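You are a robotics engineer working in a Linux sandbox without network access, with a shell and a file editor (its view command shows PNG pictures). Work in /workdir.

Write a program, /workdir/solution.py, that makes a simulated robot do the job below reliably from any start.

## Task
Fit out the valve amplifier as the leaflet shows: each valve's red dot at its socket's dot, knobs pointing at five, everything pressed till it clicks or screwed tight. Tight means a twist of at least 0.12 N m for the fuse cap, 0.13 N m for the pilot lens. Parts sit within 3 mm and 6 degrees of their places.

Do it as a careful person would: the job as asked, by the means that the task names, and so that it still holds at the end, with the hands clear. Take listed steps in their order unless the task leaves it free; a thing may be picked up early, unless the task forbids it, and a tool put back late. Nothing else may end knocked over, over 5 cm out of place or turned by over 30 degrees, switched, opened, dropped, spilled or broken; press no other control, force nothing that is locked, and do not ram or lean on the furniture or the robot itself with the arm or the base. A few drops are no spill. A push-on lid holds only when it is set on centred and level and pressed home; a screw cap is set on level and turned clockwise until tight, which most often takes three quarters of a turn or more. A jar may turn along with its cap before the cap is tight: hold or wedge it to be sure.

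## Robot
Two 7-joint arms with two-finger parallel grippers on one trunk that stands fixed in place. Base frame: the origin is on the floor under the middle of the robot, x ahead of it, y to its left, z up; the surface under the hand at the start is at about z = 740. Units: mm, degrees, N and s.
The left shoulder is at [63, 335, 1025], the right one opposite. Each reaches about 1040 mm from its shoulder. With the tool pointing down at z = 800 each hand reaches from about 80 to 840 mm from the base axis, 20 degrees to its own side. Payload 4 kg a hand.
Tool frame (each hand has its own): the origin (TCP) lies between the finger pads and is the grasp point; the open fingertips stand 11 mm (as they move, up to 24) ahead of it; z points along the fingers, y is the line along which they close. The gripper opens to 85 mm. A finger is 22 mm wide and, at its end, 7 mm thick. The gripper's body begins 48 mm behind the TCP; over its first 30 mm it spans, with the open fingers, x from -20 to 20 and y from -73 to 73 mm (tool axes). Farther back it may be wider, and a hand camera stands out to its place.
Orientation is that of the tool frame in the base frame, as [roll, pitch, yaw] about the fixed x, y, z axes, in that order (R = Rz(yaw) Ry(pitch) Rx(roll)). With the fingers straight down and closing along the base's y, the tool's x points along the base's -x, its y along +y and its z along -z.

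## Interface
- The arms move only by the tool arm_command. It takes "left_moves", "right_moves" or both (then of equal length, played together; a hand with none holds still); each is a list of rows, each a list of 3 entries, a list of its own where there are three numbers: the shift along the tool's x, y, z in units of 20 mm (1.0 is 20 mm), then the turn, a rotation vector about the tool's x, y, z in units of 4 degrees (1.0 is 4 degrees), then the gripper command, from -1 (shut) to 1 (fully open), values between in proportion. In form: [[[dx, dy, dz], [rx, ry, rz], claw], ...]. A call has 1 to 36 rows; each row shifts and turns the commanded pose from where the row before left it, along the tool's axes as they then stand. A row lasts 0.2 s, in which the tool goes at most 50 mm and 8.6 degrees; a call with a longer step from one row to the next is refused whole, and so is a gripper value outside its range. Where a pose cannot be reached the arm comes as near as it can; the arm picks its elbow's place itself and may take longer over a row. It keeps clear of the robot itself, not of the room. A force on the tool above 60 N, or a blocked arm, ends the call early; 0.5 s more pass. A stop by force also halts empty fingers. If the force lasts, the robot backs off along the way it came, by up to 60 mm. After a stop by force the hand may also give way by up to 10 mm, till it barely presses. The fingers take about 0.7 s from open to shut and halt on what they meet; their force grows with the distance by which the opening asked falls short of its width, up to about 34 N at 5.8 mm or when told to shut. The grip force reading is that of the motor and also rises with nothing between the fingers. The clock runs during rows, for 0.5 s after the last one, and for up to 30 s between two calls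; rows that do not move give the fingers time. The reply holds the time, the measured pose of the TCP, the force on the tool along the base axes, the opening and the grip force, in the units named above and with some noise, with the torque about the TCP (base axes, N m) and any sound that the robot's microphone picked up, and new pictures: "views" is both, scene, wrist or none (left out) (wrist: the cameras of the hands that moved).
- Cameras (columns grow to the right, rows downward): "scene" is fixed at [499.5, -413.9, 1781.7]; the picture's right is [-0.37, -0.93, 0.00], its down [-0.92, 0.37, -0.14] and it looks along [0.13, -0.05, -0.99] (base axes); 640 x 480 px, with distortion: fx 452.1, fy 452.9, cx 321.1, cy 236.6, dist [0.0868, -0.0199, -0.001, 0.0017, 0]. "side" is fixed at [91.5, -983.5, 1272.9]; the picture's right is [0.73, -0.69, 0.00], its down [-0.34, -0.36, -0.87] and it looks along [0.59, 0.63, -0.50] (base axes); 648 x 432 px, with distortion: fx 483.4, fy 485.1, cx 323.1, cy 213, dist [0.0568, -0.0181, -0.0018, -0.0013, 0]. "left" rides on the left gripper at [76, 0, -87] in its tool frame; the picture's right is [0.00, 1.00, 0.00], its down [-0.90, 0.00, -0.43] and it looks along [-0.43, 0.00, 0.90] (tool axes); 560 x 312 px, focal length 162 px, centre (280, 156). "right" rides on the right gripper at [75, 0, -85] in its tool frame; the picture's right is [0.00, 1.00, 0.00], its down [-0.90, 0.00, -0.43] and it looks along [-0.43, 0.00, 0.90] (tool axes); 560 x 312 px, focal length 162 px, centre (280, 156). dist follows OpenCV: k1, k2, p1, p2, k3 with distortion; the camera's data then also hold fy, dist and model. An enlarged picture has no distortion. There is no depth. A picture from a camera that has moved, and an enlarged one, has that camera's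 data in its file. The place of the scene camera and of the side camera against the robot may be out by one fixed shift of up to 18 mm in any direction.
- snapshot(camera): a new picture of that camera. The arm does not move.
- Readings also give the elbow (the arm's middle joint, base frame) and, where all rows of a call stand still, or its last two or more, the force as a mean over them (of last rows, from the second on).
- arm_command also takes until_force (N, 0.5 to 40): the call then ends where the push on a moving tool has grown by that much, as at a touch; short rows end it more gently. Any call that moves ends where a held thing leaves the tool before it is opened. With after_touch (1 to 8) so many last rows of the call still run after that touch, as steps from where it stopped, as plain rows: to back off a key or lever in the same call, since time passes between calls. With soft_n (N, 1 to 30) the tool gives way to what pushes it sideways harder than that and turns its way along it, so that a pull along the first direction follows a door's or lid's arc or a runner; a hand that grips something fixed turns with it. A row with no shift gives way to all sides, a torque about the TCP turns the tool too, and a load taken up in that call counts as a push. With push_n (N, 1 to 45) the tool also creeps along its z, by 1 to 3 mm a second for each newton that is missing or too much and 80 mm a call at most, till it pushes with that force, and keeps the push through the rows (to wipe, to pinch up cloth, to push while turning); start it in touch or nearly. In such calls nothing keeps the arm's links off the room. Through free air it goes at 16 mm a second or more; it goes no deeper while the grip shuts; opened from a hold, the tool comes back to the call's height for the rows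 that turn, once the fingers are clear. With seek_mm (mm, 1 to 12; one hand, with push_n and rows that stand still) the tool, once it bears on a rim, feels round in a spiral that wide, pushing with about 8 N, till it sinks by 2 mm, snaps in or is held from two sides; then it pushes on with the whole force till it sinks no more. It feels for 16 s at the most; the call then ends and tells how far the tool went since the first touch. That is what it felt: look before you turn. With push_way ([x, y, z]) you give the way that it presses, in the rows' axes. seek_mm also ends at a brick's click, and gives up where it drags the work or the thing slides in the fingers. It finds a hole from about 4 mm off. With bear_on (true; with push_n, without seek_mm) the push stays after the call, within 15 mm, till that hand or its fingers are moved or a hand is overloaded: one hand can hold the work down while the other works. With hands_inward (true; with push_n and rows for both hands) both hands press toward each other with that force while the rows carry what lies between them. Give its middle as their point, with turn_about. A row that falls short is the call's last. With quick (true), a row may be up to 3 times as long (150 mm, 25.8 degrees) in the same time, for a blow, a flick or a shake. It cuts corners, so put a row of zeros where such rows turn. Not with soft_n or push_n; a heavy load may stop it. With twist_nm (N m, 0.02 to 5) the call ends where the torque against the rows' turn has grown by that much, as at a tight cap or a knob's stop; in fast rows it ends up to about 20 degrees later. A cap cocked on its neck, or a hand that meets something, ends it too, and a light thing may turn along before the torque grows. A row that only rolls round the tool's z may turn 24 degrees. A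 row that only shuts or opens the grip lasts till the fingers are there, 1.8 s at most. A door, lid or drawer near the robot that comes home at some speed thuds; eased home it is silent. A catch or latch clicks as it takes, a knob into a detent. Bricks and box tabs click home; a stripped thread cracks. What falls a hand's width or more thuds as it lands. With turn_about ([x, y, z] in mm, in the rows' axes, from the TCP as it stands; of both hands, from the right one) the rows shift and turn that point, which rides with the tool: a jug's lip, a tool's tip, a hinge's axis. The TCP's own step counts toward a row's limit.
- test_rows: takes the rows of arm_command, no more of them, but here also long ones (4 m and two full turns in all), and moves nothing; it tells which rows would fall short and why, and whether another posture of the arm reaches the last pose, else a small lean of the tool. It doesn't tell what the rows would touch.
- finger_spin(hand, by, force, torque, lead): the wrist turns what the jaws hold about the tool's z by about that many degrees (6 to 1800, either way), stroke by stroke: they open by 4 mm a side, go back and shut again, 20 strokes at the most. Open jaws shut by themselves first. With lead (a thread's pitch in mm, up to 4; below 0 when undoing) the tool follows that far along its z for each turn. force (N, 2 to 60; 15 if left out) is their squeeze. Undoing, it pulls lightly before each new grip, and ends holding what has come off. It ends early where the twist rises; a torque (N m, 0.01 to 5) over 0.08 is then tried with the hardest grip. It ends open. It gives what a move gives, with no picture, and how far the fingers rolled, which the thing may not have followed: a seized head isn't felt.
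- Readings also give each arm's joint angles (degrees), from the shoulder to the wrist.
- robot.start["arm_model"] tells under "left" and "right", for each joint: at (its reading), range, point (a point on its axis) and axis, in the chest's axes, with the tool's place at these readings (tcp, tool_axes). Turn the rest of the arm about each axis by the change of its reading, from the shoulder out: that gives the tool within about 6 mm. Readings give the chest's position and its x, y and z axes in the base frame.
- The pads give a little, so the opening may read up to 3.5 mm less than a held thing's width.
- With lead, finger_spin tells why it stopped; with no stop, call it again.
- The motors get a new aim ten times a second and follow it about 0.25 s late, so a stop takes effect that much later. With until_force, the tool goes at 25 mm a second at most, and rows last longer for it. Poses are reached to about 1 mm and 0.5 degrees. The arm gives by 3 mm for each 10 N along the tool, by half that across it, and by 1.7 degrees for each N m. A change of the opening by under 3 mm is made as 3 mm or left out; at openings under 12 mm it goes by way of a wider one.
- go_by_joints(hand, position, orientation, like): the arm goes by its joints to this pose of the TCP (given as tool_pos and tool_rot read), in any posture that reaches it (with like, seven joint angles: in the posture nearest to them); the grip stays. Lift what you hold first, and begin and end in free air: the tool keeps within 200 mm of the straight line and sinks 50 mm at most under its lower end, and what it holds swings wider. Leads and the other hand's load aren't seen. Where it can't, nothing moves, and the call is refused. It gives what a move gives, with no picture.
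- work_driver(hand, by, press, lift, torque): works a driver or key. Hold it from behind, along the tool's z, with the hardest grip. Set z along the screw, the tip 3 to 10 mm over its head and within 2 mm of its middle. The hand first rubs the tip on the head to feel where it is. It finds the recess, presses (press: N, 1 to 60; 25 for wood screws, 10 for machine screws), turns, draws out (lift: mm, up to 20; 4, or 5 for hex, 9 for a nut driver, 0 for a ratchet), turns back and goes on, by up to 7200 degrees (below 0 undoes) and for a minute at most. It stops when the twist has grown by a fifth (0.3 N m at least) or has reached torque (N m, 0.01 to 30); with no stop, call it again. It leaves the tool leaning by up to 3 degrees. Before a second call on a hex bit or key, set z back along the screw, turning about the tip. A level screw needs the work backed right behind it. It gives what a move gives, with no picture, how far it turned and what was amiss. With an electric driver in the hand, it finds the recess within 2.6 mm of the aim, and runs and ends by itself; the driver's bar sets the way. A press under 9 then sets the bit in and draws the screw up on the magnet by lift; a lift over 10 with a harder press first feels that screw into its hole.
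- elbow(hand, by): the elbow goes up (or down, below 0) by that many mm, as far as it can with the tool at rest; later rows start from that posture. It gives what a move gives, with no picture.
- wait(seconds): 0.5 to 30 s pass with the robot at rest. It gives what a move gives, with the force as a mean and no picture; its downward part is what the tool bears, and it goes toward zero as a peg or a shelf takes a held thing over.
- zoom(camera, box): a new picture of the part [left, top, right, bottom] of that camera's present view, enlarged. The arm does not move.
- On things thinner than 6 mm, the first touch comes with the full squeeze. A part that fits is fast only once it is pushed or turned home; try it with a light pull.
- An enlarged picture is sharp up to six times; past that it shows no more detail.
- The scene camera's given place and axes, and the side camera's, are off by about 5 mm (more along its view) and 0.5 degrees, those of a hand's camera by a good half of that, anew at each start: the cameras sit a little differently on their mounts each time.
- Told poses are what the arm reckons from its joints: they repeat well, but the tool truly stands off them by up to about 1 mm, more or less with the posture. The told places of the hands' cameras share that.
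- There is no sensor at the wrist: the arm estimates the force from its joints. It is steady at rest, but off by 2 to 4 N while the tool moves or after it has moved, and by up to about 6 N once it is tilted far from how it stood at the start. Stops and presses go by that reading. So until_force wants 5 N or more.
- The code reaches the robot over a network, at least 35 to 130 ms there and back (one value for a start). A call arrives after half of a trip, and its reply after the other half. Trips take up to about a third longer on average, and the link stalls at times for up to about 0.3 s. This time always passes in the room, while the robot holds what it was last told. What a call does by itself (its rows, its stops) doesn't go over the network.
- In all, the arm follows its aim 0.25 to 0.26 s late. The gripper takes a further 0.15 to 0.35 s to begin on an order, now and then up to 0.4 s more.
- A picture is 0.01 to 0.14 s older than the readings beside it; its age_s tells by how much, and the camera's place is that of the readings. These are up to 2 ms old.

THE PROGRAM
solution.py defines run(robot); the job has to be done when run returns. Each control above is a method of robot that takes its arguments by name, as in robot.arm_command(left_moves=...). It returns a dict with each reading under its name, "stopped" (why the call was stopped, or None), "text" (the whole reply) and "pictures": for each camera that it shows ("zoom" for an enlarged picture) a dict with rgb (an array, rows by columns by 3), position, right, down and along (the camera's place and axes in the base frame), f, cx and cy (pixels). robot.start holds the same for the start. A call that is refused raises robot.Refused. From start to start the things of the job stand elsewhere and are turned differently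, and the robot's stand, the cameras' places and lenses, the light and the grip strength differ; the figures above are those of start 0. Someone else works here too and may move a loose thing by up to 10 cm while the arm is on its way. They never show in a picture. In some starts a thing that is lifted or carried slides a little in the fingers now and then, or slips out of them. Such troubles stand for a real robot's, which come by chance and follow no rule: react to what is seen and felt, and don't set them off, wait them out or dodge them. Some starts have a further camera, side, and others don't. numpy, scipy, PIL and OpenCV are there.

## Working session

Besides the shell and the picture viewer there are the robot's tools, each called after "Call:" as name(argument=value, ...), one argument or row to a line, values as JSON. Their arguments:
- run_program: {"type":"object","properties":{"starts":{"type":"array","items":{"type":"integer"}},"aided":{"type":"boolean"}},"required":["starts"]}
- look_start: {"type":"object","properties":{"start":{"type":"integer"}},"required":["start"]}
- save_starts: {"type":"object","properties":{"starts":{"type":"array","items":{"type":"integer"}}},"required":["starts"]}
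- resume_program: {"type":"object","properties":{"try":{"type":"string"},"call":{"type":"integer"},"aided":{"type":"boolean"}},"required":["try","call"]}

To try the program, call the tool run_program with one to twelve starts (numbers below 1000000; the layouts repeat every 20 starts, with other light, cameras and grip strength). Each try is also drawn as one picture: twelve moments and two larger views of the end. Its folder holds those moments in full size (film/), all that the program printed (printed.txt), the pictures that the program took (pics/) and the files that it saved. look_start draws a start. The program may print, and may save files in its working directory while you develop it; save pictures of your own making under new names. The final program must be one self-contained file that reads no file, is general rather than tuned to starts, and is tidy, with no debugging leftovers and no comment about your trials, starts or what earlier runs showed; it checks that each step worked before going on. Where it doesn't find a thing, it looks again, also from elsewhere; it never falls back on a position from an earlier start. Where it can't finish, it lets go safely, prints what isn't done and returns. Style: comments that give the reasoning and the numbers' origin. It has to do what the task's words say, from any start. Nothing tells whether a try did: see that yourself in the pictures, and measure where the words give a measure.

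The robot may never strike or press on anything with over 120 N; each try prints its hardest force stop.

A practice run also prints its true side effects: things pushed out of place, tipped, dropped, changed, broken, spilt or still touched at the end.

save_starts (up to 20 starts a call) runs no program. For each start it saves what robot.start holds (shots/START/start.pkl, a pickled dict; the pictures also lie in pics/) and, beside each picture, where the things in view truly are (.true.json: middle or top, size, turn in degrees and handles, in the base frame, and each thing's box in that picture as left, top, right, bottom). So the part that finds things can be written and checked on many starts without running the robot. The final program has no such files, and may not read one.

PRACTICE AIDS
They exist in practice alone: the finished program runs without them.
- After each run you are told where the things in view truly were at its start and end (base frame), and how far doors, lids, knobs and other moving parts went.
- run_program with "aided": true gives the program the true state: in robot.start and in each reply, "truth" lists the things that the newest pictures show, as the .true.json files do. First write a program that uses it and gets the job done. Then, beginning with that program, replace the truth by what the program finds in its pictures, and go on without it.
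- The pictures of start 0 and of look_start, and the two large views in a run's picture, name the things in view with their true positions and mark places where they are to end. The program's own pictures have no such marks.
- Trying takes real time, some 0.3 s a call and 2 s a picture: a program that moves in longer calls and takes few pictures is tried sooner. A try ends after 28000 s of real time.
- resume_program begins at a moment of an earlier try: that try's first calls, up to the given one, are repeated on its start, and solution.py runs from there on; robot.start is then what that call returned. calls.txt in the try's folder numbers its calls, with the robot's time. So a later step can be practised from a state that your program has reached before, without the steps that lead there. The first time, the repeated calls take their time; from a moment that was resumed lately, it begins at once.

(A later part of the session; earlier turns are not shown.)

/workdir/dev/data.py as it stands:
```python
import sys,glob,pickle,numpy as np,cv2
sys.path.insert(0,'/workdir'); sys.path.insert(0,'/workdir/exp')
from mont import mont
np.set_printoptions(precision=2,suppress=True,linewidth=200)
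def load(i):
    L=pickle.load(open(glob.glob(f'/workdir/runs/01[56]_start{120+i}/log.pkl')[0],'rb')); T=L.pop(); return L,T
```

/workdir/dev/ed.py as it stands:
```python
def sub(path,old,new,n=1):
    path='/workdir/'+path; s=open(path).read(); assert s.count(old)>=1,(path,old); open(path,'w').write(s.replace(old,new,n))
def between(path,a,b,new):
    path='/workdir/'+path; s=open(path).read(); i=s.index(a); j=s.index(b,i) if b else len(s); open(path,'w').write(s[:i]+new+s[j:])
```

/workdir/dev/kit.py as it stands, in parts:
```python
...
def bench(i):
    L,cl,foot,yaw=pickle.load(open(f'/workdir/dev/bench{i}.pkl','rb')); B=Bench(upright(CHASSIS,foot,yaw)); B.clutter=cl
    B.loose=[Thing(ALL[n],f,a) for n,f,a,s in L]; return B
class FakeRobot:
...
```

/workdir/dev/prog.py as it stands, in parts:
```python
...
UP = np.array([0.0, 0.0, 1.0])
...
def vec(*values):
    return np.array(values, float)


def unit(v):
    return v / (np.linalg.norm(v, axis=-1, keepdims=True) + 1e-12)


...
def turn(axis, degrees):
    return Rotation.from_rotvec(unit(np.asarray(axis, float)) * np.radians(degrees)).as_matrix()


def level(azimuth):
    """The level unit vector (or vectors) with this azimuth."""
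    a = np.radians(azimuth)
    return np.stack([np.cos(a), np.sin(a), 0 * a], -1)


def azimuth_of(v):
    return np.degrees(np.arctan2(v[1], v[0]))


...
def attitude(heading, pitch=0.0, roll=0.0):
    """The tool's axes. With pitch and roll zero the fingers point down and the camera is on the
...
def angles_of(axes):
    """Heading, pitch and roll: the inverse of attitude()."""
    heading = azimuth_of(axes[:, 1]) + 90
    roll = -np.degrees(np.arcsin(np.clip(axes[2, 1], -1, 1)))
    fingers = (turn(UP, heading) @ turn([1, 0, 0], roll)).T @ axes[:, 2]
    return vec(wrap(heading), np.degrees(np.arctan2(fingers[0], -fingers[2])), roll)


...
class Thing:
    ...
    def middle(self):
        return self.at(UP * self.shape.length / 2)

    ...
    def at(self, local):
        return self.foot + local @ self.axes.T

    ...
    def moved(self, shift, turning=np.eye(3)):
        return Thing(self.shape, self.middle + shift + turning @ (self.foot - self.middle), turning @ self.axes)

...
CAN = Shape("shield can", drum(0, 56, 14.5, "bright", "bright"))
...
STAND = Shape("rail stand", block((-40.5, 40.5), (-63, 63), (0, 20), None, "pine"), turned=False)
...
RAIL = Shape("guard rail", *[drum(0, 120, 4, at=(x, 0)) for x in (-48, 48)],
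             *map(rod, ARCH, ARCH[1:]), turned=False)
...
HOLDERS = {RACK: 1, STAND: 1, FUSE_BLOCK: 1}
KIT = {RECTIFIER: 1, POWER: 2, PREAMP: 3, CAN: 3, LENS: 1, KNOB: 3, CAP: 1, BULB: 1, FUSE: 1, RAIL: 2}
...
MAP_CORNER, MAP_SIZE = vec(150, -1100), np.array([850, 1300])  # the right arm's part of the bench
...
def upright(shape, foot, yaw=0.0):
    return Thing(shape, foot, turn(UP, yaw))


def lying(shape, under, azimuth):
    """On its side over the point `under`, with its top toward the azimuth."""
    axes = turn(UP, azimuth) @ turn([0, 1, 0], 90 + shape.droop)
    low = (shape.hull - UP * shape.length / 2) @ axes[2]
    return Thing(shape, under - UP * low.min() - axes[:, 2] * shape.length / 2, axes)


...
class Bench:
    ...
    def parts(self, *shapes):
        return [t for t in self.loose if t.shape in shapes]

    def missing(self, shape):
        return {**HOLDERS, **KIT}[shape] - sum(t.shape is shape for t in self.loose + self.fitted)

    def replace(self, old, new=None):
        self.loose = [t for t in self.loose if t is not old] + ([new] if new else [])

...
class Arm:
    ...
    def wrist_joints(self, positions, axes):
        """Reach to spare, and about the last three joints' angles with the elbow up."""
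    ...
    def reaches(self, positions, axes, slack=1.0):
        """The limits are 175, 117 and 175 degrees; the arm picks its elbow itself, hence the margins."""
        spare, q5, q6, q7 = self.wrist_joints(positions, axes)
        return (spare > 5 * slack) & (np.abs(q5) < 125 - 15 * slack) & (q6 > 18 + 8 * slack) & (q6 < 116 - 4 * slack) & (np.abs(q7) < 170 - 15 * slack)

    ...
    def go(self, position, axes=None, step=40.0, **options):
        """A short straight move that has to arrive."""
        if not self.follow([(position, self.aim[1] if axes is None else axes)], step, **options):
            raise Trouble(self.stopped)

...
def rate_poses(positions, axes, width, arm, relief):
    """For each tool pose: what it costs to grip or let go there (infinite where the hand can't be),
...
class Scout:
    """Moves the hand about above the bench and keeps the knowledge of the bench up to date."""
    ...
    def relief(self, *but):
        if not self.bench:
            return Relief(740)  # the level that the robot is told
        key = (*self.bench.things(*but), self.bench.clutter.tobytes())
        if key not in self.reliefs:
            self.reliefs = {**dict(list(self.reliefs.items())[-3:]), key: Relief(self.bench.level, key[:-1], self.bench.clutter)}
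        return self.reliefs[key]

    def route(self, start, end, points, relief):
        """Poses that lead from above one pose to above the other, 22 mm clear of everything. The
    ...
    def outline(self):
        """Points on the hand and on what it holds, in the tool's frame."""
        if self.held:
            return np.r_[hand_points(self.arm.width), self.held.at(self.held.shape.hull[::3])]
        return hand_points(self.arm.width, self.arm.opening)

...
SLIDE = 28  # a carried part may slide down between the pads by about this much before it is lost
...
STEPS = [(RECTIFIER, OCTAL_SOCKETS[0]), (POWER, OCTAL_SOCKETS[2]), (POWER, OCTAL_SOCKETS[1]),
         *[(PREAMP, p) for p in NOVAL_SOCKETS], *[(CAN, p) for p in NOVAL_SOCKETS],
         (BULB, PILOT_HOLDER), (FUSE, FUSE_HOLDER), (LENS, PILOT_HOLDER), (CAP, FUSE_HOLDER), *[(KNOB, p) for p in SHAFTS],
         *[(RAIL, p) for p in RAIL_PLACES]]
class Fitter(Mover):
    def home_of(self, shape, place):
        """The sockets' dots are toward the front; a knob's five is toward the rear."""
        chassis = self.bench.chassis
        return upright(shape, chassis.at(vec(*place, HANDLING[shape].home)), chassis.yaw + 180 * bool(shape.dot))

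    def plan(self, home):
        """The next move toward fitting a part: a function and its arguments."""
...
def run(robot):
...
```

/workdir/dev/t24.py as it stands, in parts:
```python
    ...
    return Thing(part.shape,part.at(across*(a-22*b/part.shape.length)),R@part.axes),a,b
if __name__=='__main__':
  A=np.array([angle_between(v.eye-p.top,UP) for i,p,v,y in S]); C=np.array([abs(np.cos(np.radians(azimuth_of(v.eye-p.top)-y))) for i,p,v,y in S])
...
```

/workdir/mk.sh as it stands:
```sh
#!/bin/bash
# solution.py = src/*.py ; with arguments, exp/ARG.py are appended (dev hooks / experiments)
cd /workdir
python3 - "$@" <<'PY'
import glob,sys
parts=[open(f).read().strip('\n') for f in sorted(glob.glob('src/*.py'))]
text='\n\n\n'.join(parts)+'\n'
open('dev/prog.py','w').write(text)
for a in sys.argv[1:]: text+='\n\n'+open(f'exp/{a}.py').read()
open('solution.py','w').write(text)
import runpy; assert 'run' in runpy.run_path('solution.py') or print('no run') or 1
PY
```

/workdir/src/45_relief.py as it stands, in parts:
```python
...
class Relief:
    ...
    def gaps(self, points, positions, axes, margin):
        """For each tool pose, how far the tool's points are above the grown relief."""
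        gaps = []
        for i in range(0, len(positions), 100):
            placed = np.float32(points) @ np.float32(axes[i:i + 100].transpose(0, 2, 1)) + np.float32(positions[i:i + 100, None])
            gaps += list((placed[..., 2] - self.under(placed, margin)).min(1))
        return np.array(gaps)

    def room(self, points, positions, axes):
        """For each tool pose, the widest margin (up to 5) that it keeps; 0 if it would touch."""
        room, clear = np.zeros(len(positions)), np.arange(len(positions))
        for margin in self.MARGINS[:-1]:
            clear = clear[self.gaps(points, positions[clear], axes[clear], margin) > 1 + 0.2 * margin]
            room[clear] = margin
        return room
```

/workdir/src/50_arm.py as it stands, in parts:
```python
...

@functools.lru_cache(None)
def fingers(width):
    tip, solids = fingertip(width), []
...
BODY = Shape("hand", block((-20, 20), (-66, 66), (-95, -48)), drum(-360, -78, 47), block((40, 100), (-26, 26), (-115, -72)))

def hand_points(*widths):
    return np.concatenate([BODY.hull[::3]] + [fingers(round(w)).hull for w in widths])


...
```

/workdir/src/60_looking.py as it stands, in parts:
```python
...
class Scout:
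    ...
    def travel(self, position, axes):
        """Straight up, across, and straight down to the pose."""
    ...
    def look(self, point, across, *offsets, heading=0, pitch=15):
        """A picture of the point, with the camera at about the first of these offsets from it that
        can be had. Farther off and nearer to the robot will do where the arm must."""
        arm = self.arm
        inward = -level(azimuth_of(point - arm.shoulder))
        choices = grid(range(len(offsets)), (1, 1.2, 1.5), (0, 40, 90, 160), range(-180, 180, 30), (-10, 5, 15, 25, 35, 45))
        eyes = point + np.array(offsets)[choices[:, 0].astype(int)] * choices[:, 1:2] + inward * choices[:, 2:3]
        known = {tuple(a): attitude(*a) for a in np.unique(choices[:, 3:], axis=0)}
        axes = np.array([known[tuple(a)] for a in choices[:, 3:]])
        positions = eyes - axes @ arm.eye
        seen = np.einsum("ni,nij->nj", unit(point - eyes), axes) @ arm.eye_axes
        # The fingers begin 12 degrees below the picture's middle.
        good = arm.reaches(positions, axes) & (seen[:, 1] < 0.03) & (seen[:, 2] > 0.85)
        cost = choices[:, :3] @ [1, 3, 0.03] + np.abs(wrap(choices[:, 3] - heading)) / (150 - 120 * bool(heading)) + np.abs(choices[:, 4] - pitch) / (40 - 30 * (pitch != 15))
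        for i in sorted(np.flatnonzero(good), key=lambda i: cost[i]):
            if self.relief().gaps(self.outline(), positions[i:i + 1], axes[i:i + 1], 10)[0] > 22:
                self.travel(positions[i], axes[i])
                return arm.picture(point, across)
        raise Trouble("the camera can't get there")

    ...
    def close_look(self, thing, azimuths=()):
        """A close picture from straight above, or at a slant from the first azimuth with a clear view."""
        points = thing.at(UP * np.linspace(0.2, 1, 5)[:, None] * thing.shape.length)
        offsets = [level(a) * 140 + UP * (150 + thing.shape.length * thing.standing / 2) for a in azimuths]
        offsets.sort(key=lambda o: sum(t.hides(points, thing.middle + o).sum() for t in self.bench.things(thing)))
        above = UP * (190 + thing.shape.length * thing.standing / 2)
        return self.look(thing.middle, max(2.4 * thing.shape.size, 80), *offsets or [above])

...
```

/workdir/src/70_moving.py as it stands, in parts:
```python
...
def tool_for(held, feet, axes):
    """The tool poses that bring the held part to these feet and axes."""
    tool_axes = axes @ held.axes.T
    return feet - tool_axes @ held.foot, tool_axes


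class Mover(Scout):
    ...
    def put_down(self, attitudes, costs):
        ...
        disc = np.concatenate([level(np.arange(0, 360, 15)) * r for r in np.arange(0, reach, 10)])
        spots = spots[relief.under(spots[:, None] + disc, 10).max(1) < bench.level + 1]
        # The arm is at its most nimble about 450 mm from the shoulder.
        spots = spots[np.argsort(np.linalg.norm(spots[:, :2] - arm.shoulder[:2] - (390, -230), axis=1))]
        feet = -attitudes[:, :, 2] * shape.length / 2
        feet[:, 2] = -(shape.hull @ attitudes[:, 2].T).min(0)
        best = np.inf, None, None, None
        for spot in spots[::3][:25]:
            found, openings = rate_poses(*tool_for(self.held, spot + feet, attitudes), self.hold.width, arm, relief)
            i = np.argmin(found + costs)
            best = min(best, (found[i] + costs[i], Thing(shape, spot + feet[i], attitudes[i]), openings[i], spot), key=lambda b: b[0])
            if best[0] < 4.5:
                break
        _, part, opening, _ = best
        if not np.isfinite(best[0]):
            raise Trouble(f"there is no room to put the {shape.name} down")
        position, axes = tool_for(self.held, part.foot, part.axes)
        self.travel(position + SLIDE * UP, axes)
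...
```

```bash
cd /workdir; : > dev/resume.txt; ./mk.sh dev job
```

```text
(no output)
```

Call:
run_program(
  starts=[163,165],
  aided=true,
)

```text
start 163: the program ran to its end; ended at 161 s after 68 calls; force stops 0; side effects: none; picture: runs/037_start163/film.png
truly, at the start (base frame, mm): glass fuse middle [626.0, -714.0, 760.0], turned -99.0 degrees; pilot bulb middle [565.0, -598.0, 752.0], turned 113.0 degrees; guard rail middle [794.0, -208.0, 814.0], turned 11.0 degrees; guard rail middle [841.0, -199.0, 814.0], turned 11.0 degrees; rectifier valve middle [661.0, -129.0, 756.0], turned -119.0 degrees; power valve middle [646.0, -193.0, 798.0], turned -129.0 degrees; power valve middle [474.0, -172.0, 756.0], turned -108.0 degrees; preamp valve middle [707.0, -248.0, 782.0], turned -119.0 degrees; shield can middle [607.0, -539.0, 754.0], turned -96.0 degrees; preamp valve middle [647.0, -249.0, 782.0], turned -44.0 degrees; shield can middle [549.0, -498.0, 754.0], turned -160.0 degrees; preamp valve middle [508.0, -273.0, 750.0], turned -37.0 degrees; shield can middle [564.0, -406.0, 754.0], turned 7.0 degrees; pointer knob middle [483.0, -480.0, 750.0], turned -73.0 degrees; pointer knob middle [608.0, -637.0, 750.0], turned -166.0 degrees; pointer knob middle [493.0, -715.0, 750.0], turned 80.0 degrees
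truly, at the end (base frame, mm): glass fuse middle [626.0, -714.0, 760.0], turned -99.0 degrees; pilot bulb middle [565.0, -598.0, 752.0], turned 113.0 degrees; guard rail middle [794.0, -208.0, 814.0], turned 11.0 degrees; guard rail middle [841.0, -199.0, 814.0], turned 11.0 degrees; rectifier valve middle [661.0, -129.0, 756.0], turned -119.0 degrees; power valve middle [646.0, -193.0, 798.0], turned -129.0 degrees; power valve middle [474.0, -172.0, 756.0], turned -108.0 degrees; preamp valve middle [707.0, -248.0, 782.0], turned -119.0 degrees; shield can middle [607.0, -539.0, 754.0], turned -96.0 degrees; preamp valve middle [647.0, -249.0, 782.0], turned -44.0 degrees; shield can middle [549.0, -498.0, 754.0], turned -160.0 degrees; preamp valve middle [508.0, -273.0, 750.0], turned -37.0 degrees; shield can middle [564.0, -406.0, 754.0], turned 7.0 degrees; pointer knob middle [483.0, -480.0, 750.0], turned -73.0 degrees; pointer knob middle [608.0, -637.0, 750.0], turned -166.0 degrees; pointer knob middle [493.0, -715.0, 750.0], turned 80.0 degrees
Stopped: the camera can't get there. Not fitted: rectifier valve, power valve, power valve, preamp valve, preamp valve, preamp valve, shield can, shield can, shield can, pilot bulb, fuse, pilot lens, fuse cap, knob, knob, knob, guard rail, guard rail.

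start 165: the program ran to its end; ended at 142 s after 59 calls; force stops 0; side effects: none; picture: runs/037_start165/film.png
truly, at the start (base frame, mm): glass fuse middle [779.0, -784.0, 760.0], turned -100.0 degrees; pilot bulb middle [580.0, -443.0, 752.0], turned 105.0 degrees; guard rail middle [788.0, -195.0, 814.0], turned 1.0 degrees; guard rail middle [836.0, -193.0, 814.0], turned 1.0 degrees; rectifier valve middle [674.0, -107.0, 756.0], turned -8.0 degrees; power valve middle [645.0, -189.0, 798.0], turned -130.0 degrees; power valve middle [481.0, -315.0, 756.0], turned -3.0 degrees; preamp valve middle [705.0, -245.0, 782.0], turned -120.0 degrees; shield can middle [499.0, -624.0, 754.0], turned 30.0 degrees; preamp valve middle [645.0, -245.0, 782.0], turned -45.0 degrees; shield can middle [602.0, -379.0, 754.0], turned -3.0 degrees; preamp valve middle [426.0, -348.0, 750.0], turned 65.0 degrees; shield can middle [445.0, -403.0, 754.0], turned 82.0 degrees; pointer knob middle [453.0, -509.0, 750.0], turned -90.0 degrees; pointer knob middle [601.0, -588.0, 750.0], turned 117.0 degrees; pointer knob middle [619.0, -713.0, 750.0], turned -62.0 degrees
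truly, at the end (base frame, mm): glass fuse middle [779.0, -784.0, 760.0], turned -100.0 degrees; pilot bulb middle [580.0, -443.0, 752.0], turned 105.0 degrees; guard rail middle [788.0, -195.0, 814.0], turned 1.0 degrees; guard rail middle [836.0, -193.0, 814.0], turned 1.0 degrees; rectifier valve middle [674.0, -107.0, 756.0], turned -8.0 degrees; power valve middle [645.0, -189.0, 798.0], turned -130.0 degrees; power valve middle [481.0, -315.0, 756.0], turned -3.0 degrees; preamp valve middle [705.0, -245.0, 782.0], turned -120.0 degrees; shield can middle [499.0, -624.0, 754.0], turned 30.0 degrees; preamp valve middle [645.0, -245.0, 782.0], turned -45.0 degrees; shield can middle [602.0, -379.0, 754.0], turned -3.0 degrees; preamp valve middle [426.0, -348.0, 750.0], turned 65.0 degrees; shield can middle [445.0, -403.0, 754.0], turned 82.0 degrees; pointer knob middle [453.0, -509.0, 750.0], turned -90.0 degrees; pointer knob middle [601.0, -588.0, 750.0], turned 117.0 degrees; pointer knob middle [619.0, -713.0, 750.0], turned -62.0 degrees
Stopped: the camera can't get there. Not fitted: rectifier valve, power valve, power valve, preamp valve, preamp valve, preamp valve, shield can, shield can, shield can, pilot bulb, fuse, pilot lens, fuse cap, knob, knob, knob, guard rail, guard rail.
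```

```bash
cd /workdir && for r in runs/037*; do ls $r; tail -8 $r/log.txt | cut -c1-200; done; cat dev/kit.py; cat dev/t19.py
```

```text
calls.txt
film
film.png
log.txt
pics
printed.txt
solution.py
  78  53 > examine knob [ 495.  -715.4  750.7] yaw170.9 s1.26 [T  [-2.   0.4 -0.7] y80.0 t0]
  79  55 < examine knob [ 495.  -715.7  750.7] yaw169.5 s1.69 [T  [-2.   0.7 -0.7] y80.0 t0]
  79  55 > examine knob [ 480.5 -480.5  750.7] yaw17.2 s1.20 [T  [ 2.5  0.5 -0.7] y-73.0 t0]
  81  57 < examine knob [ 480.6 -481.1  750.7] yaw17.5 s1.69 [T  [ 2.4  1.1 -0.7] y-73.0 t0]
  81  57 > examine shield can [ 549.  -498.1  754.6] L20 s1.58 [T  [-0.   0.1 -0.6] y-160.0 t90]
  87  65 < examine shield can [ 548.5 -498.   754.6] L-159 s1.37 [T  [ 0.5 -0.  -0.6] y-160.0 t90]
  87  65 > examine shield can [ 563.7 -406.4  754.6] L-173 s1.57 [T  [ 0.3  0.4 -0.6] y7.0 t90]
  90  67 ! examine the camera can't get there
calls.txt
film
film.png
log.txt
pics
printed.txt
solution.py
  74  50 > examine knob [ 602.5 -585.9  750.3] yaw-152.3 s1.62 [T  [-1.5 -2.1 -0.3] y117.0 t0]
  75  52 < examine knob [ 602.6 -586.3  750.3] yaw-153.0 s1.71 [T  [-1.6 -1.7 -0.3] y117.0 t0]
  75  52 > examine knob [ 617.5 -712.4  750.3] yaw28.4 s1.54 [T  [ 1.5 -0.6 -0.3] y-62.0 t0]
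  77  54 < examine knob [ 617.8 -712.6  750.3] yaw28.4 s1.70 [T  [ 1.2 -0.4 -0.3] y-62.0 t0]
  77  54 > examine knob [ 450.4 -508.1  750.3] yaw-0.7 s1.16 [T  [ 2.6 -0.9 -0.3] y-90.0 t0]
  78  56 < examine knob [ 450.4 -508.6  750.3] yaw0.4 s1.66 [T  [ 2.6 -0.4 -0.3] y-90.0 t0]
  78  56 > examine shield can [ 601.2 -378.2  754.2] L178 s1.53 [T  [ 0.8 -0.8 -0.2] y-3.0 t90]
  81  58 ! examine the camera can't get there
from data import load,mont
import pickle,time,sys
from prog import *
np.set_printoptions(precision=2,suppress=True,linewidth=200)
cal=pickle.load(open('/workdir/dev/cal.pkl','rb'))
BYNAME={'rectifier valve':RECTIFIER,'power valve':POWER,'preamp valve':PREAMP,'shield can':CAN,'pilot bulb':BULB,'fuse':FUSE,'pilot lens':LENS,'fuse cap':CAP,'pointer knob':KNOB}
def setup(i):
    L,T=load(i); cam=Camera(); cam.error=cal[i][:6]; ch=Thing(CHASSIS,cal[i][6:9],turn(UP,cal[i][9]))
    P=[Picture(p,cam) for p in L]
    for p,d in zip(P,L): p.tag=d['tag']; p.thing=d.get('thing')
    pts=ch.at(np.c_[grid(np.arange(-90,20,6),np.arange(-170,170,6)),np.zeros(19*57)]); c=[]
    for p in P[:12]:
        uv=p.pixels(pts[p.holds(pts)]).round().astype(int); c.append(p.rgb[uv[:,1],uv[:,0]])
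    cam.neutral=(np.median(np.concatenate(c),0)+3)*np.exp([-.05,0,.145])
    return P,T,ch
def overlay(p,things,k=2,others=()):
    im=cv2.resize(p.rgb[:,:,::-1],None,fx=k,fy=k,interpolation=cv2.INTER_CUBIC)
    for t in things:
        s=Sight(t,p,[o for o in others if o is not t])
        for u in (p.pixels(t.at(s.edges[:,:3]))+.5)*k-.5: cv2.circle(im,tuple((u*16).astype(int)),12,(0,255,0),-1,cv2.LINE_AA,4)
    return im
def cropped(p,t,n=220,others=(),marg=1.25):
    c=p.pixels(t.middle); k=p.f/((t.middle-p.eye)@p.axes[:,2])*max(t.shape.size,14)*marg*2/n
    M=np.array([[k,0,c[0]-k*n/2],[0,k,c[1]-k*n/2]])
    im=cv2.warpAffine(p.rgb,M,(n,n),flags=cv2.WARP_INVERSE_MAP|cv2.INTER_CUBIC)[:,:,::-1].copy()
    s=Sight(t,p,others)
    for u in (p.pixels(t.at(s.edges[:,:3]))-M[:,2])/k: cv2.circle(im,tuple(map(int,u*16)),8,(0,255,0),-1,cv2.LINE_AA,4)
    cv2.putText(im,'%s %.2f'%(t.shape.name[:8],t.score),(2,12),0,.45,(0,255,255),1)
    return im
def wire(im,p,t,k=1,col=(0,255,0),solids=None):
    for s in (solids or t.shape.solids):
        c=t.at(s.corners); n=len(c)//2
        for i in range(n):
            for a,b in ((i,(i+1)%n),(n+i,n+(i+1)%n))+(((i,n+i),) if n<9 else ()):
                if min((c[a]-p.eye)@p.axes[:,2],(c[b]-p.eye)@p.axes[:,2])<5: continue
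                u=((p.pixels(c[[a,b]])+.5)*k-.5)*16
                if np.abs(u).max()<1e6: cv2.line(im,tuple(map(int,u[0])),tuple(map(int,u[1])),col,1,cv2.LINE_AA,4)
    return im
def big(p,k): return cv2.resize(p.rgb[:,:,::-1],None,fx=k,fy=k,interpolation=cv2.INTER_CUBIC)
DROOP={RECTIFIER:3.5,POWER:2,PREAMP:1}
def lying0(sh,xy,az,z=740):
    R=turn(UP,az)@turn([0,1,0],90+DROOP.get(sh,0)); return Thing(sh,vec(*xy,z+sh.radius-(0.5 if sh in(POWER,RECTIFIER) else 0))-R[:,2]*sh.length/2,R)
def from_truth(t,p,bench):
    sh=BYNAME[t['name']]; c=vec(*t['centre'])+[-.5,-.7,0]
    if t['tilt']>45: H=[lying0(sh,c[:2],a,bench) for a in ((t['yaw']+90,t['yaw']-90) if 'valve' in sh.name else range(0,360,15))]
    else: H=[Thing(sh,vec(*c[:2],t['foot_top_z'][0]-740+bench+(1 if 'valve' in sh.name else 0)),turn(UP,t['yaw']+(90 if sh is KNOB else -90)))]
    H=sorted(H,key=lambda h:-Sight(h,p,()).scores(h.foot[None],h.axes[None],1.5)[0])[:2]
    return max([fit(h,[p],step=1) for h in H],key=lambda f:f.score)
def sweep_of(run):
    L=pickle.load(open(f'/workdir/runs/{run}/log.pkl','rb')); err,neu,foot,yaw=L.pop(); cam=Camera(); cam.error=err; cam.neutral=neu
    return [Picture(d,cam,Thing(fingers(round(d['w'])),d['tp'],d['tR'])) for d in L], upright(CHASSIS,foot,yaw)
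def compare(B,T):
    out=[]; used=set()
    for t in T:
        n=t['name'].replace('glass fuse','fuse')
        if n not in BYNAME: continue
        c=vec(*t['centre']); m=[x for x in B.parts(BYNAME[n]) if np.linalg.norm(x.middle-c)<(10 if 'lens' in n else 5)]
        if not m: out.append('MISS %s %s t%d'%(n,t['centre'],t['tilt']))
        else:
            used.add(id(m[0]))
            if m[0].score<0.75: out.append('low %s %.2f'%(n,m[0].score))
    for x in B.parts(*KIT):
        if id(x) not in used and any(BYNAME.get(t['name'].replace('glass fuse','fuse')) is x.shape for t in T): out.append('EXTRA %s %s %s %.2f'%(x.shape.name,x.middle.round(),x.standing,x.score))
    out+=['none:'+s.name for s in {**HOLDERS,**KIT} if B.missing(s)]
    return out
import glob,json,os
def raw_pics(run):
    out=[]
    for f in sorted(glob.glob(f'/workdir/runs/{run}/pics/*_zoom.json')):
        d=json.load(open(f)); d['rgb']=cv2.imread(f[:-4]+'png')[:,:,::-1].copy(); out.append(d)
    return out
SWEEPS={int(r.split('start')[-1])%20:os.path.basename(r) for r in glob.glob('/workdir/runs/02[012]_start*')}
def sweep_of(run,n=17):
    run=SWEEPS.get(run,run); cam=Camera(); P=[Picture(d,cam) for d in raw_pics(run)[:n]]
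    for p in P:
        R=p.told_axes@np.array([[0,-.902,-.431],[1,0,0],[0,-.431,.902]]).T; p.hand=Thing(fingers(85),p.told_eye-R@vec(75,0,-85),R)
    return P,calibrate(chassis_in(P[:12],740),P,cam)
ALL={s.name:s for s in [*HOLDERS,*KIT,RAIL]}
def bench(i):
    L,cl,foot,yaw=pickle.load(open(f'/workdir/dev/bench{i}.pkl','rb')); B=Bench(upright(CHASSIS,foot,yaw)); B.clutter=cl
    B.loose=[Thing(ALL[n],f,a) for n,f,a,s in L]; return B
class FakeRobot:
    def __init__(s,i=0): s.start=pickle.load(open(f'/workdir/shots/{i}/start.pkl','rb'))
import prog as _p
def ck(path):
    g=vars(_p); src=open('/workdir/exp/dev.py').read()
    if 'restore' not in g: exec(src,g)
    return g['restore'](glob.glob('/workdir/runs/'+path)[0])
from kit import *
# dry run of the planner
class Dry(Fitter):
    def look_again(s,*a): pass
    def travel(s,p,a):
        if not (s.route(s.arm.aim,(p,a),s.outline(),s.relief())): s.note+=' via'
        s.arm.aim=p,a; s.arm.position,s.arm.axes=p,a
    def grasp(s,part,hold):
        s.arm.opening=hold.opening; s.travel(part.at(hold.position),part.axes@hold.axes); s.arm.width=hold.width; s.held,s.hold=in_hand(part.shape,hold),hold; s.bench.replace(part)
    def check_hold(s): pass
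    def let_go(s,o): s.held=None; s.arm.width=s.arm.opening=o; s.note+=' A%s o%.0f'%(angles_of(s.arm.aim[1]).round(),o)
    def examine(s,p):
        s.note+=' at%s'%p.middle[:2].round()
        if not p.standing: return lying(p.shape,vec(*p.middle[:2],s.bench.level),azimuth_of(p.axes[:,2]))
        return p.moved(0,turn(UP,np.random.uniform(0,360))) if s.was_lying else p
    def insert(s,*a): pass
    def screw(s): pass
    def inspect(s,h): pass
    def nudge(s,part,st): s.bench.replace(part,part.moved(st[1])); s.note+=' c%.1f %s %s rolled=%s'%(st[0],st[1].round(),angles_of(st[3]).round(),st[5])
V='-v' in sys.argv
for i in [int(a) for a in sys.argv[1:] if a!='-v']:
    J=Dry(FakeRobot(i)); J.bench=bench(i); a=J.arm; a.go=lambda *x,**k:0; t0=time.time(); n=0
    def feel(p,f): a.position=p+6*UP; return True
    a.feel=feel; print('== layout',i)
    for shape,place in STEPS:
        home=J.home_of(shape,place)
        for k in range(6):
            J.note=''
            try: move,*args=J.plan(home); J.was_lying=not args[0].standing; r=move(*args); n+=1
            except Trouble as e: print('  FAIL',shape.name,e,[p.middle.round() for p in J.bench.parts(shape)]); J.held=None; break
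            if V or move.__name__=='nudge' or args[0].shape is not shape or k>2 or 'via' in J.note: print('  ',move.__name__,args[0].shape.name,args[0].middle[:2].round(),'S' if args[0].standing else 'L',J.note,flush=True)
            if r: break
    print('   moves',n,'%.0fs'%(time.time()-t0),flush=True)
```

```bash
cd /workdir/dev && cat ed.py all.sh && python3 - <<'E'
from ed import *
sub('../src/60_looking.py','''can be had. Farther off and nearer to the robot will do where the arm must."""''','''can be had. Higher up, and nearer to the robot or farther from it, will do where the arm must."""''')
sub('../src/60_looking.py','(0, 40, 90, 160), range(-180','(0, 40, -40, 90, -90, 160), range(-180')
sub('../src/60_looking.py','cost = choices[:, :3] @ [1, 3, 0.03] +','cost = np.abs(choices[:, :3]) @ [1, 3, 0.03] +')
E
cd .. && ./mk.sh dev job && cat > dev/t19.py <<'E'
from kit import *
# dry run of the planner with the real travel / look
class Dry(Fitter):
    note=''
    def look_again(s,*a): pass
    def approach(s,part,p,a,o): s.arm.opening=o; s.travel(p,a)
    def grasp(s,part,hold):
        s.arm.next_width=hold.width; Fitter.grasp(s,part,hold)
    def let_go(s,o): s.note+=' A%s o%.0f'%(angles_of(s.arm.aim[1]).round(),o); Fitter.let_go(s,o)
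    def examine(s,p):
        s.arm.opening=85; s.close_look(p); way=azimuth_of(p.axes[:,2])
        s.note+=' at%s'%p.middle[:2].round()
        if not p.standing:
            if p.shape.dot: s.close_look(p,way+vec(90,-90,45,-45,135,-135))
            if p.shape is CAN:
                for e in (0,180):
                    s.close_look(p,[way+e]); eye=s.arm.aim[0]+s.arm.aim[1]@s.arm.eye; c=unit(eye-p.middle)@level(way+e)
                    if c<0.45: print('   steep lid view',p.middle,c)
            return lying(p.shape,vec(*p.middle[:2],s.bench.level),azimuth_of(p.axes[:,2]))
        if p.shape.dot:
            p=p.moved(0,turn(UP,np.random.uniform(0,360))) if s.was_lying else p
            s.close_look(p,p.yaw+vec(0,20,-20,180,40,-40,150,-150))
        return p
    def insert(s,p,a,h): s.arm.go(p,a)
    def set_right(s,h):
        s.arm.opening=85; s.close_look(h)
        if h.shape.dot: s.close_look(h,h.yaw+vec(0,15,-15))
    def nudge(s,part,st): s.bench.replace(part,part.moved(st[1])); s.note+=' c%.1f %s %s rolled=%s'%(st[0],st[1].round(),angles_of(st[3]).round(),st[5])
class DryArm(Arm):
    next_width=0
    def follow(s,poses,step=40,**o):
        s.aim=poses[-1]; s.position,s.axes=s.aim; s.width=s.opening or s.next_width; return True
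    def grip(s,o): s.opening=o; s.width=o or s.next_width
    def picture(s,*a): return None
    def feel(s,p,f=6): s.position=p+SLIDE*UP; s.aim=s.position,s.axes; return True
def dry(i):
    J=Dry(FakeRobot(i)); J.bench=bench(i); J.arm.__class__=DryArm; J.was_lying=False
    B=J.bench
    if not B.parts(RAIL):
        for st in B.parts(STAND): B.loose+=[upright(RAIL,st.at(vec(x,0,4)),st.yaw+90) for x in (-24,24)]
    return J
if __name__=='__main__':
  V='-v' in sys.argv
  for i in [int(a) for a in sys.argv[1:] if a!='-v']:
    J=dry(i); t0=time.time(); n=0; print('== layout',i,{k.name:J.bench.missing(k) for k in {**HOLDERS,**KIT} if J.bench.missing(k)})
    for p in J.bench.parts(*KIT):
        try: J.examine(p)
        except Trouble as e: print('  LOOKFAIL',p.shape.name,p.middle,e)
    for shape,place in STEPS:
        home=J.home_of(shape,place)
        for k in range(6):
            J.note=''
            try: move,*args=J.plan(home); J.was_lying=not args[0].standing; r=move(*args); n+=1
            except Trouble as e: print('  FAIL',shape.name,e,[p.middle.round() for p in J.bench.parts(shape)]); J.held=None; break
            if V or move.__name__=='nudge' or args[0].shape is not shape or k>2 or 'via' in J.note: print('  ',move.__name__,args[0].shape.name,args[0].middle[:2].round(),'S' if args[0].standing else 'L',J.note,flush=True)
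            if r: break
    print('   moves',n,'%.0fs'%(time.time()-t0),flush=True)
E
cd dev && time python3 t19.py 3 5
```

```text
def sub(path,old,new,n=1):
    path='/workdir/'+path; s=open(path).read(); assert s.count(old)>=1,(path,old); open(path,'w').write(s.replace(old,new,n))
def between(path,a,b,new):
    path='/workdir/'+path; s=open(path).read(); i=s.index(a); j=s.index(b,i) if b else len(s); open(path,'w').write(s[:i]+new+s[j:])
#!/bin/bash
cd /workdir/dev; export OMP_NUM_THREADS=1 OPENBLAS_NUM_THREADS=1
python3 $1 0 1 2 3 4 5 6 7 8 9 > /tmp/o1 2>&1 & python3 $1 10 11 12 13 14 15 16 17 18 19 > /tmp/o2 2>&1; wait; cat /tmp/o1 /tmp/o2
== layout 3 {}
  LOOKFAIL shield can [ 563.52 -405.96  755.45] the camera can't get there
  FAIL shield can the arm has no way there [array([ 564., -406.,  755.]), array([ 607., -538.,  755.])]
   moves 24 257s
== layout 5 {}
  LOOKFAIL shield can [ 601.3  -378.18  754.05] the camera can't get there
  FAIL rectifier valve the arm has no way there []
  FAIL preamp valve the arm has no way there []
   moves 21 252sTraceback (most recent call last):
  File "<stdin>", line 2, in <module>
  File "/workdir/dev/ed.py", line 2, in sub
    path='/workdir/'+path; s=open(path).read(); assert s.count(old)>=1,(path,old); open(path,'w').write(s.replace(old,new,n))
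                             ~~~~^^^^^^
FileNotFoundError: [Errno 2] No such file or directory: '/workdir/../src/60_looking.py'

real	8m31.444s
user	7m35.418s
sys	0m30.537s
```

```bash
cd /workdir/dev && python3 - <<'E'
from ed import *
sub('src/60_looking.py','''can be had. Farther off and nearer to the robot will do where the arm must."""''','''can be had. Higher up, and nearer to the robot or farther from it, will do where the arm must."""''')
sub('src/60_looking.py','(0, 40, 90, 160), range(-180','(0, 40, -40, 90, -90, 160), range(-180')
sub('src/60_looking.py','cost = choices[:, :3] @ [1, 3, 0.03] +','cost = np.abs(choices[:, :3]) @ [1, 3, 0.03] +')
E
cd .. && ./mk.sh dev job && cd dev && cat > /tmp/prof.py <<'E'
import sys; sys.path.insert(0,'/workdir/dev')
from t19 import *
import cProfile,pstats
J=dry(5)
def f():
    for k in range(2):
        home=J.home_of(*STEPS[0]); J.note=''
        try: move,*args=J.plan(home); J.was_lying=not args[0].standing; print(move.__name__); r=move(*args)
        except Trouble as e:
            import traceback; traceback.print_exc(); print(J.note, J.arm.aim[0],angles_of(J.arm.aim[1])); break
cProfile.run('f()','/tmp/p'); pstats.Stats('/tmp/p').sort_stats('cumtime').print_stats(22)
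E
OMP_NUM_THREADS=1 python3 /tmp/prof.py 2>&1 | cut -c1-150 | grep -v '^$'
```

```text
Traceback (most recent call last):
  File "/tmp/prof.py", line 8, in f
    try: move,*args=J.plan(home); J.was_lying=not args[0].standing; print(move.__name__); r=move(*args)
                                                                                            ~~~~^^^^^^^
  File "/workdir/dev/prog.py", line 1365, in restage
    self.put_down(np.array([turn(UP, a) for a in yaws]), np.abs(wrap(yaws - 180 * bool(part.shape.dot))) / 40 * bool(facing))
    ~~~~~~~~~~~~~^^^^^^^^^^^^^^^^^^^^^^^^^^^^^^^^^^^^^^^^^^^^^^^^^^^^^^^^^^^^^^^^^^^^^^^^^^^^^^^^^^^^^^^^^^^^^^^^^^^^^^^^^^^^
  File "/workdir/dev/prog.py", line 1348, in put_down
    self.travel(position + SLIDE * UP, axes)
    ~~~~~~~~~~~^^^^^^^^^^^^^^^^^^^^^^^^^^^^^
  File "/workdir/dev/prog.py", line 1135, in travel
    raise Trouble("the arm has no way there")
prog.Trouble: the arm has no way there
restage
 [675.28 -99.23 771.28] [ 72.4 -13.5  -0. ]
Fri Dec 25 19:03:44 2026    /tmp/p
         589064 function calls (589046 primitive calls) in 9.487 seconds
   Ordered by: cumulative time
   List reduced from 394 to 22 due to restriction <22>
   ncalls  tottime  percall  cumtime  percall filename:lineno(function)
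        1    0.001    0.001    9.488    9.488 {built-in method builtins.exec}
        1    0.000    0.000    9.488    9.488 <string>:1(<module>)
        1    0.000    0.000    9.487    9.487 /tmp/prof.py:5(f)
        1    0.000    0.000    8.446    8.446 /workdir/dev/prog.py:1447(plan)
        4    0.004    0.001    7.718    1.929 /workdir/dev/prog.py:927(rate_poses)
        2    0.000    0.000    7.666    3.833 /workdir/dev/prog.py:953(rate)
      129    2.316    0.018    7.085    0.055 /workdir/dev/prog.py:743(gaps)
       28    0.041    0.001    6.633    0.237 /workdir/dev/prog.py:751(room)
        1    0.000    0.000    5.505    5.505 /workdir/dev/prog.py:1370(easiest_hold)
       11    0.000    0.000    5.379    0.489 {built-in method builtins.min}
        2    0.000    0.000    5.379    2.689 /workdir/dev/prog.py:1371(<genexpr>)
      126    2.987    0.024    4.669    0.037 /workdir/dev/prog.py:739(under)
      470    0.003    0.000    1.462    0.003 {method 'clip' of 'numpy.ndarray' objects}
     1619    0.056    0.000    1.377    0.001 /workdir/dev/prog.py:783(hand_points)
        5    0.001    0.000    1.319    0.264 /workdir/dev/prog.py:768(fingers)
       60    0.001    0.000    1.315    0.022 /workdir/dev/prog.py:151(block)
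       60    0.006    0.000    1.314    0.022 /workdir/dev/prog.py:147(prism)
       60    0.310    0.005    1.299    0.022 /workdir/dev/prog.py:101(__init__)
        1    0.000    0.000    1.024    1.024 /workdir/dev/prog.py:1358(restage)
```

```bash
cd /workdir/dev && python3 - <<'E'
from ed import *
between('src/45_relief.py','        gaps = []\n','    def room','''        frames = np.float32(np.concatenate([axes, (positions - [*MAP_CORNER, self.level])[..., None]], -1))
        points, gaps = np.float32(np.insert(points, 3, 1, 1).T), []
        for i in range(0, len(frames), 20):
            x, y, z = frames[i:i + 20].transpose(1, 0, 2) @ points
            gaps += list((z - cv2.remap(self.grown[margin], y, x, cv2.INTER_NEAREST, borderMode=cv2.BORDER_REPLICATE)).min(1))
        return np.array(gaps)

''')
sub('src/50_arm.py','def hand_points(*widths):','@functools.lru_cache(None)\ndef hand_points(*widths):')
E
cd .. && ./mk.sh dev job && cd dev && OMP_NUM_THREADS=1 python3 /tmp/prof.py 2>&1 | cut -c1-150 | grep -v '^$' | sed -n '12,32p'; python3 -c "
from kit import *
print(len(hand_points(29)),len(BODY.hull[::3]),len(fingers(29).hull))"
```

```text
    raise Trouble("the arm has no way there")
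prog.Trouble: the arm has no way there
restage
 [675.28 -99.23 771.28] [ 72.4 -13.5  -0. ]
Fri Dec 25 19:04:11 2026    /tmp/p
         587203 function calls (587185 primitive calls) in 3.685 seconds
   Ordered by: cumulative time
   List reduced from 395 to 22 due to restriction <22>
   ncalls  tottime  percall  cumtime  percall filename:lineno(function)
        1    0.000    0.000    3.686    3.686 {built-in method builtins.exec}
        1    0.000    0.000    3.686    3.686 <string>:1(<module>)
        1    0.000    0.000    3.686    3.686 /tmp/prof.py:5(f)
        1    0.000    0.000    2.940    2.940 /workdir/dev/prog.py:1449(plan)
        4    0.005    0.001    2.229    0.557 /workdir/dev/prog.py:929(rate_poses)
        2    0.000    0.000    2.185    1.093 /workdir/dev/prog.py:955(rate)
        5    0.001    0.000    1.383    0.277 /workdir/dev/prog.py:784(hand_points)
        5    0.001    0.000    1.382    0.276 /workdir/dev/prog.py:769(fingers)
       60    0.001    0.000    1.379    0.023 /workdir/dev/prog.py:151(block)
       60    0.005    0.000    1.378    0.023 /workdir/dev/prog.py:147(prism)
       60    0.322    0.005    1.362    0.023 /workdir/dev/prog.py:101(__init__)
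      129    0.629    0.005    1.246    0.010 /workdir/dev/prog.py:743(gaps)
4644 1424 3220
```

```bash
cd /workdir/dev && cat > /tmp/d.py <<'E'
import sys; sys.path.insert(0,'/workdir/dev')
from t19 import *
J=dry(5); old=Scout.travel
def tr(s,p,a):
    try: old(s,p,a)
    except Trouble:
        arm=s.arm; mid=(arm.shoulder + vec(450, -150, -50), attitude(-20, 10))
        print('from',arm.aim[0],angles_of(arm.aim[1]),np.array(arm.wrist_joints(*arm.aim)),'to',p,angles_of(a),np.array(arm.wrist_joints(p,a)))
        print([bool(s.route(x,y,s.outline(),s.relief())) for x,y in ((arm.aim,mid),(mid,(p,a)))])
        for dz in (0,40,80,120,160): print(dz,np.array(arm.wrist_joints(arm.aim[0]+dz*UP,arm.aim[1])),np.array(arm.wrist_joints(p+dz*UP,a)))
        raise
Scout.travel=tr
home=J.home_of(*STEPS[0]); move,*args=J.plan(home); J.was_lying=True; move(*args)
E
OMP_NUM_THREADS=1 python3 /tmp/d.py 2>&1 | head -9
```

```text
from [675.28 -99.23 771.28] [ 72.4 -13.5  -0. ] [29.47  9.92 84.3  45.43] to [ 365.76 -504.51  817.52] [-75.  80.  -0.] [ 29.02  83.24  75.23 152.28]
[True, False]
0 [29.47  9.92 84.3  45.43] [ 29.02  83.24  75.23 152.28]
40 [25.65  9.87 88.75 46.2 ] [ 10.6   82.26  75.71 156.16]
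80 [19.61  9.89 94.08 47.13] [ -3.05  80.96  76.49 161.59]
120 [ 11.41  10.04 100.77  48.32] [-11.18  79.38  77.68 168.63]
160 [  1.12  10.62 111.67  50.38] [-13.27  77.69  79.37 177.11]
Traceback (most recent call last):
  File "/tmp/d.py", line 13, in <module>
```

```bash
cd /workdir/dev && python3 - <<'E'
from ed import *
sub('src/70_moving.py','''            found, openings = rate_poses(*tool_for(self.held, spot + feet, attitudes), self.hold.width, arm, relief)
''','''            positions, axes = tool_for(self.held, spot + feet, attitudes)
            found, openings = rate_poses(positions, axes, self.hold.width, arm, relief)
            found[~arm.reaches(positions + 150 * UP, axes, 0.5)] = np.inf  # the way there leads over the other parts
''')
E
cd .. && ./mk.sh dev job && time dev/all.sh t19.py
```

```text
== layout 0 {}
   moves 24 56s
== layout 1 {'power valve': 1}
  FAIL power valve no power valve is to be seen []
   restage guard rail [ 774. -175.] S  A[-165.   16.   -0.] o28 at[ 395. -520.]
  FAIL preamp valve the fingers can't get at the preamp valve [array([ 709., -248.,  751.])]
   restage pilot lens [ 445. -570.] L  A[-22. -10.   0.] o49 at[ 445. -570.]
   restage pilot lens [ 445. -570.] L  A[-22. -10.   0.] o49 at[ 445. -570.]
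   restage pilot lens [ 445. -570.] L  A[-22. -10.   0.] o49 at[ 445. -570.]
   moves 27 48s
== layout 2 {}
   moves 29 49s
== layout 3 {}
   moves 26 47s
== layout 4 {'rectifier valve': -1, 'power valve': 1}
  FAIL power valve no power valve is to be seen []
  FAIL preamp valve the fingers can't get at the preamp valve [array([ 746., -219.,  751.])]
  FAIL guard rail the arm has no way there []
   moves 23 46s
== layout 5 {}
   moves 25 46s
== layout 6 {}
   moves 26 53s
== layout 7 {}
  FAIL preamp valve the fingers can't get at the preamp valve [array([ 719., -300.,  752.])]
   moves 24 45s
== layout 8 {}
  FAIL preamp valve the fingers can't get at the preamp valve [array([ 644., -287.,  751.])]
   moves 28 50s
== layout 9 {}
  FAIL rectifier valve the arm has no way there [array([ 688., -116.,  756.])]
   nudge preamp valve [ 718. -291.] L  c10.1 [-50.  -1.  -0.] [-179.  -24.   24.] rolled=False
  FAIL preamp valve the fingers can't get at the preamp valve [array([ 653., -292.,  750.]), array([ 668., -292.,  750.])]
  FAIL preamp valve the fingers can't get at the preamp valve [array([ 653., -292.,  750.]), array([ 668., -292.,  750.])]
   moves 22 45s
== layout 10 {}
   moves 26 50s
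== layout 11 {'rectifier valve': -1, 'power valve': 1}
  FAIL power valve no power valve is to be seen []
   restage rectifier valve [ 602. -157.] S  A[-158.    0.   -0.] o49 at[ 395. -519.]
  FAIL preamp valve the fingers can't get at the preamp valve [array([ 494., -159.,  751.])]
   moves 23 45s
== layout 12 {}
   restage guard rail [ 755. -218.] S  A[-165.   12.    0.] o28 at[ 395. -545.]
  FAIL preamp valve the fingers can't get at the preamp valve [array([ 679., -249.,  750.])]
   moves 26 45s
== layout 13 {}
   nudge rectifier valve [ 687. -109.] L  c1.2 [10. -0. -0.] [88.  0.  0.] rolled=True
   nudge rectifier valve [ 698. -109.] L  c1.2 [15. -1. -0.] [-2.  0.  0.] rolled=True
   install rectifier valve [ 446. -620.] S  A[-67.  16.  -0.] o49
  FAIL preamp valve the fingers can't get at the preamp valve [array([ 749., -242.,  754.])]
  FAIL guard rail the arm has no way there []
   moves 27 55s
== layout 14 {}
   nudge preamp valve [ 597. -290.] L  c1.3 [ -2. -10.  -0.] [-12.   0.   0.] rolled=True
   moves 27 46s
== layout 15 {}
  FAIL guard rail the arm has no way there []
   moves 25 47s
== layout 16 {}
   steep lid view [ 410.2  -388.69  754.37] 0.31622796143917054
   restage shield can [ 602. -321.] L  A[90. 62. -0.] o49 at[ 445. -544.]
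  FAIL preamp valve the fingers can't get at the preamp valve [array([ 704., -284.,  751.])]
   nudge pilot lens [ 797. -722.] L  c2.8 [ -6. -14.  -0.] [-114.   -0.   24.] rolled=True
   install pilot lens [ 445. -569.] S  A[-0.  0. -0.] o39
   moves 27 44s
== layout 17 {}
   moves 26 50s
== layout 18 {}
   moves 27 49s
== layout 19 {}
   moves 26 45s
real	8m8.111s
user	15m25.646s
sys	0m5.116s
```

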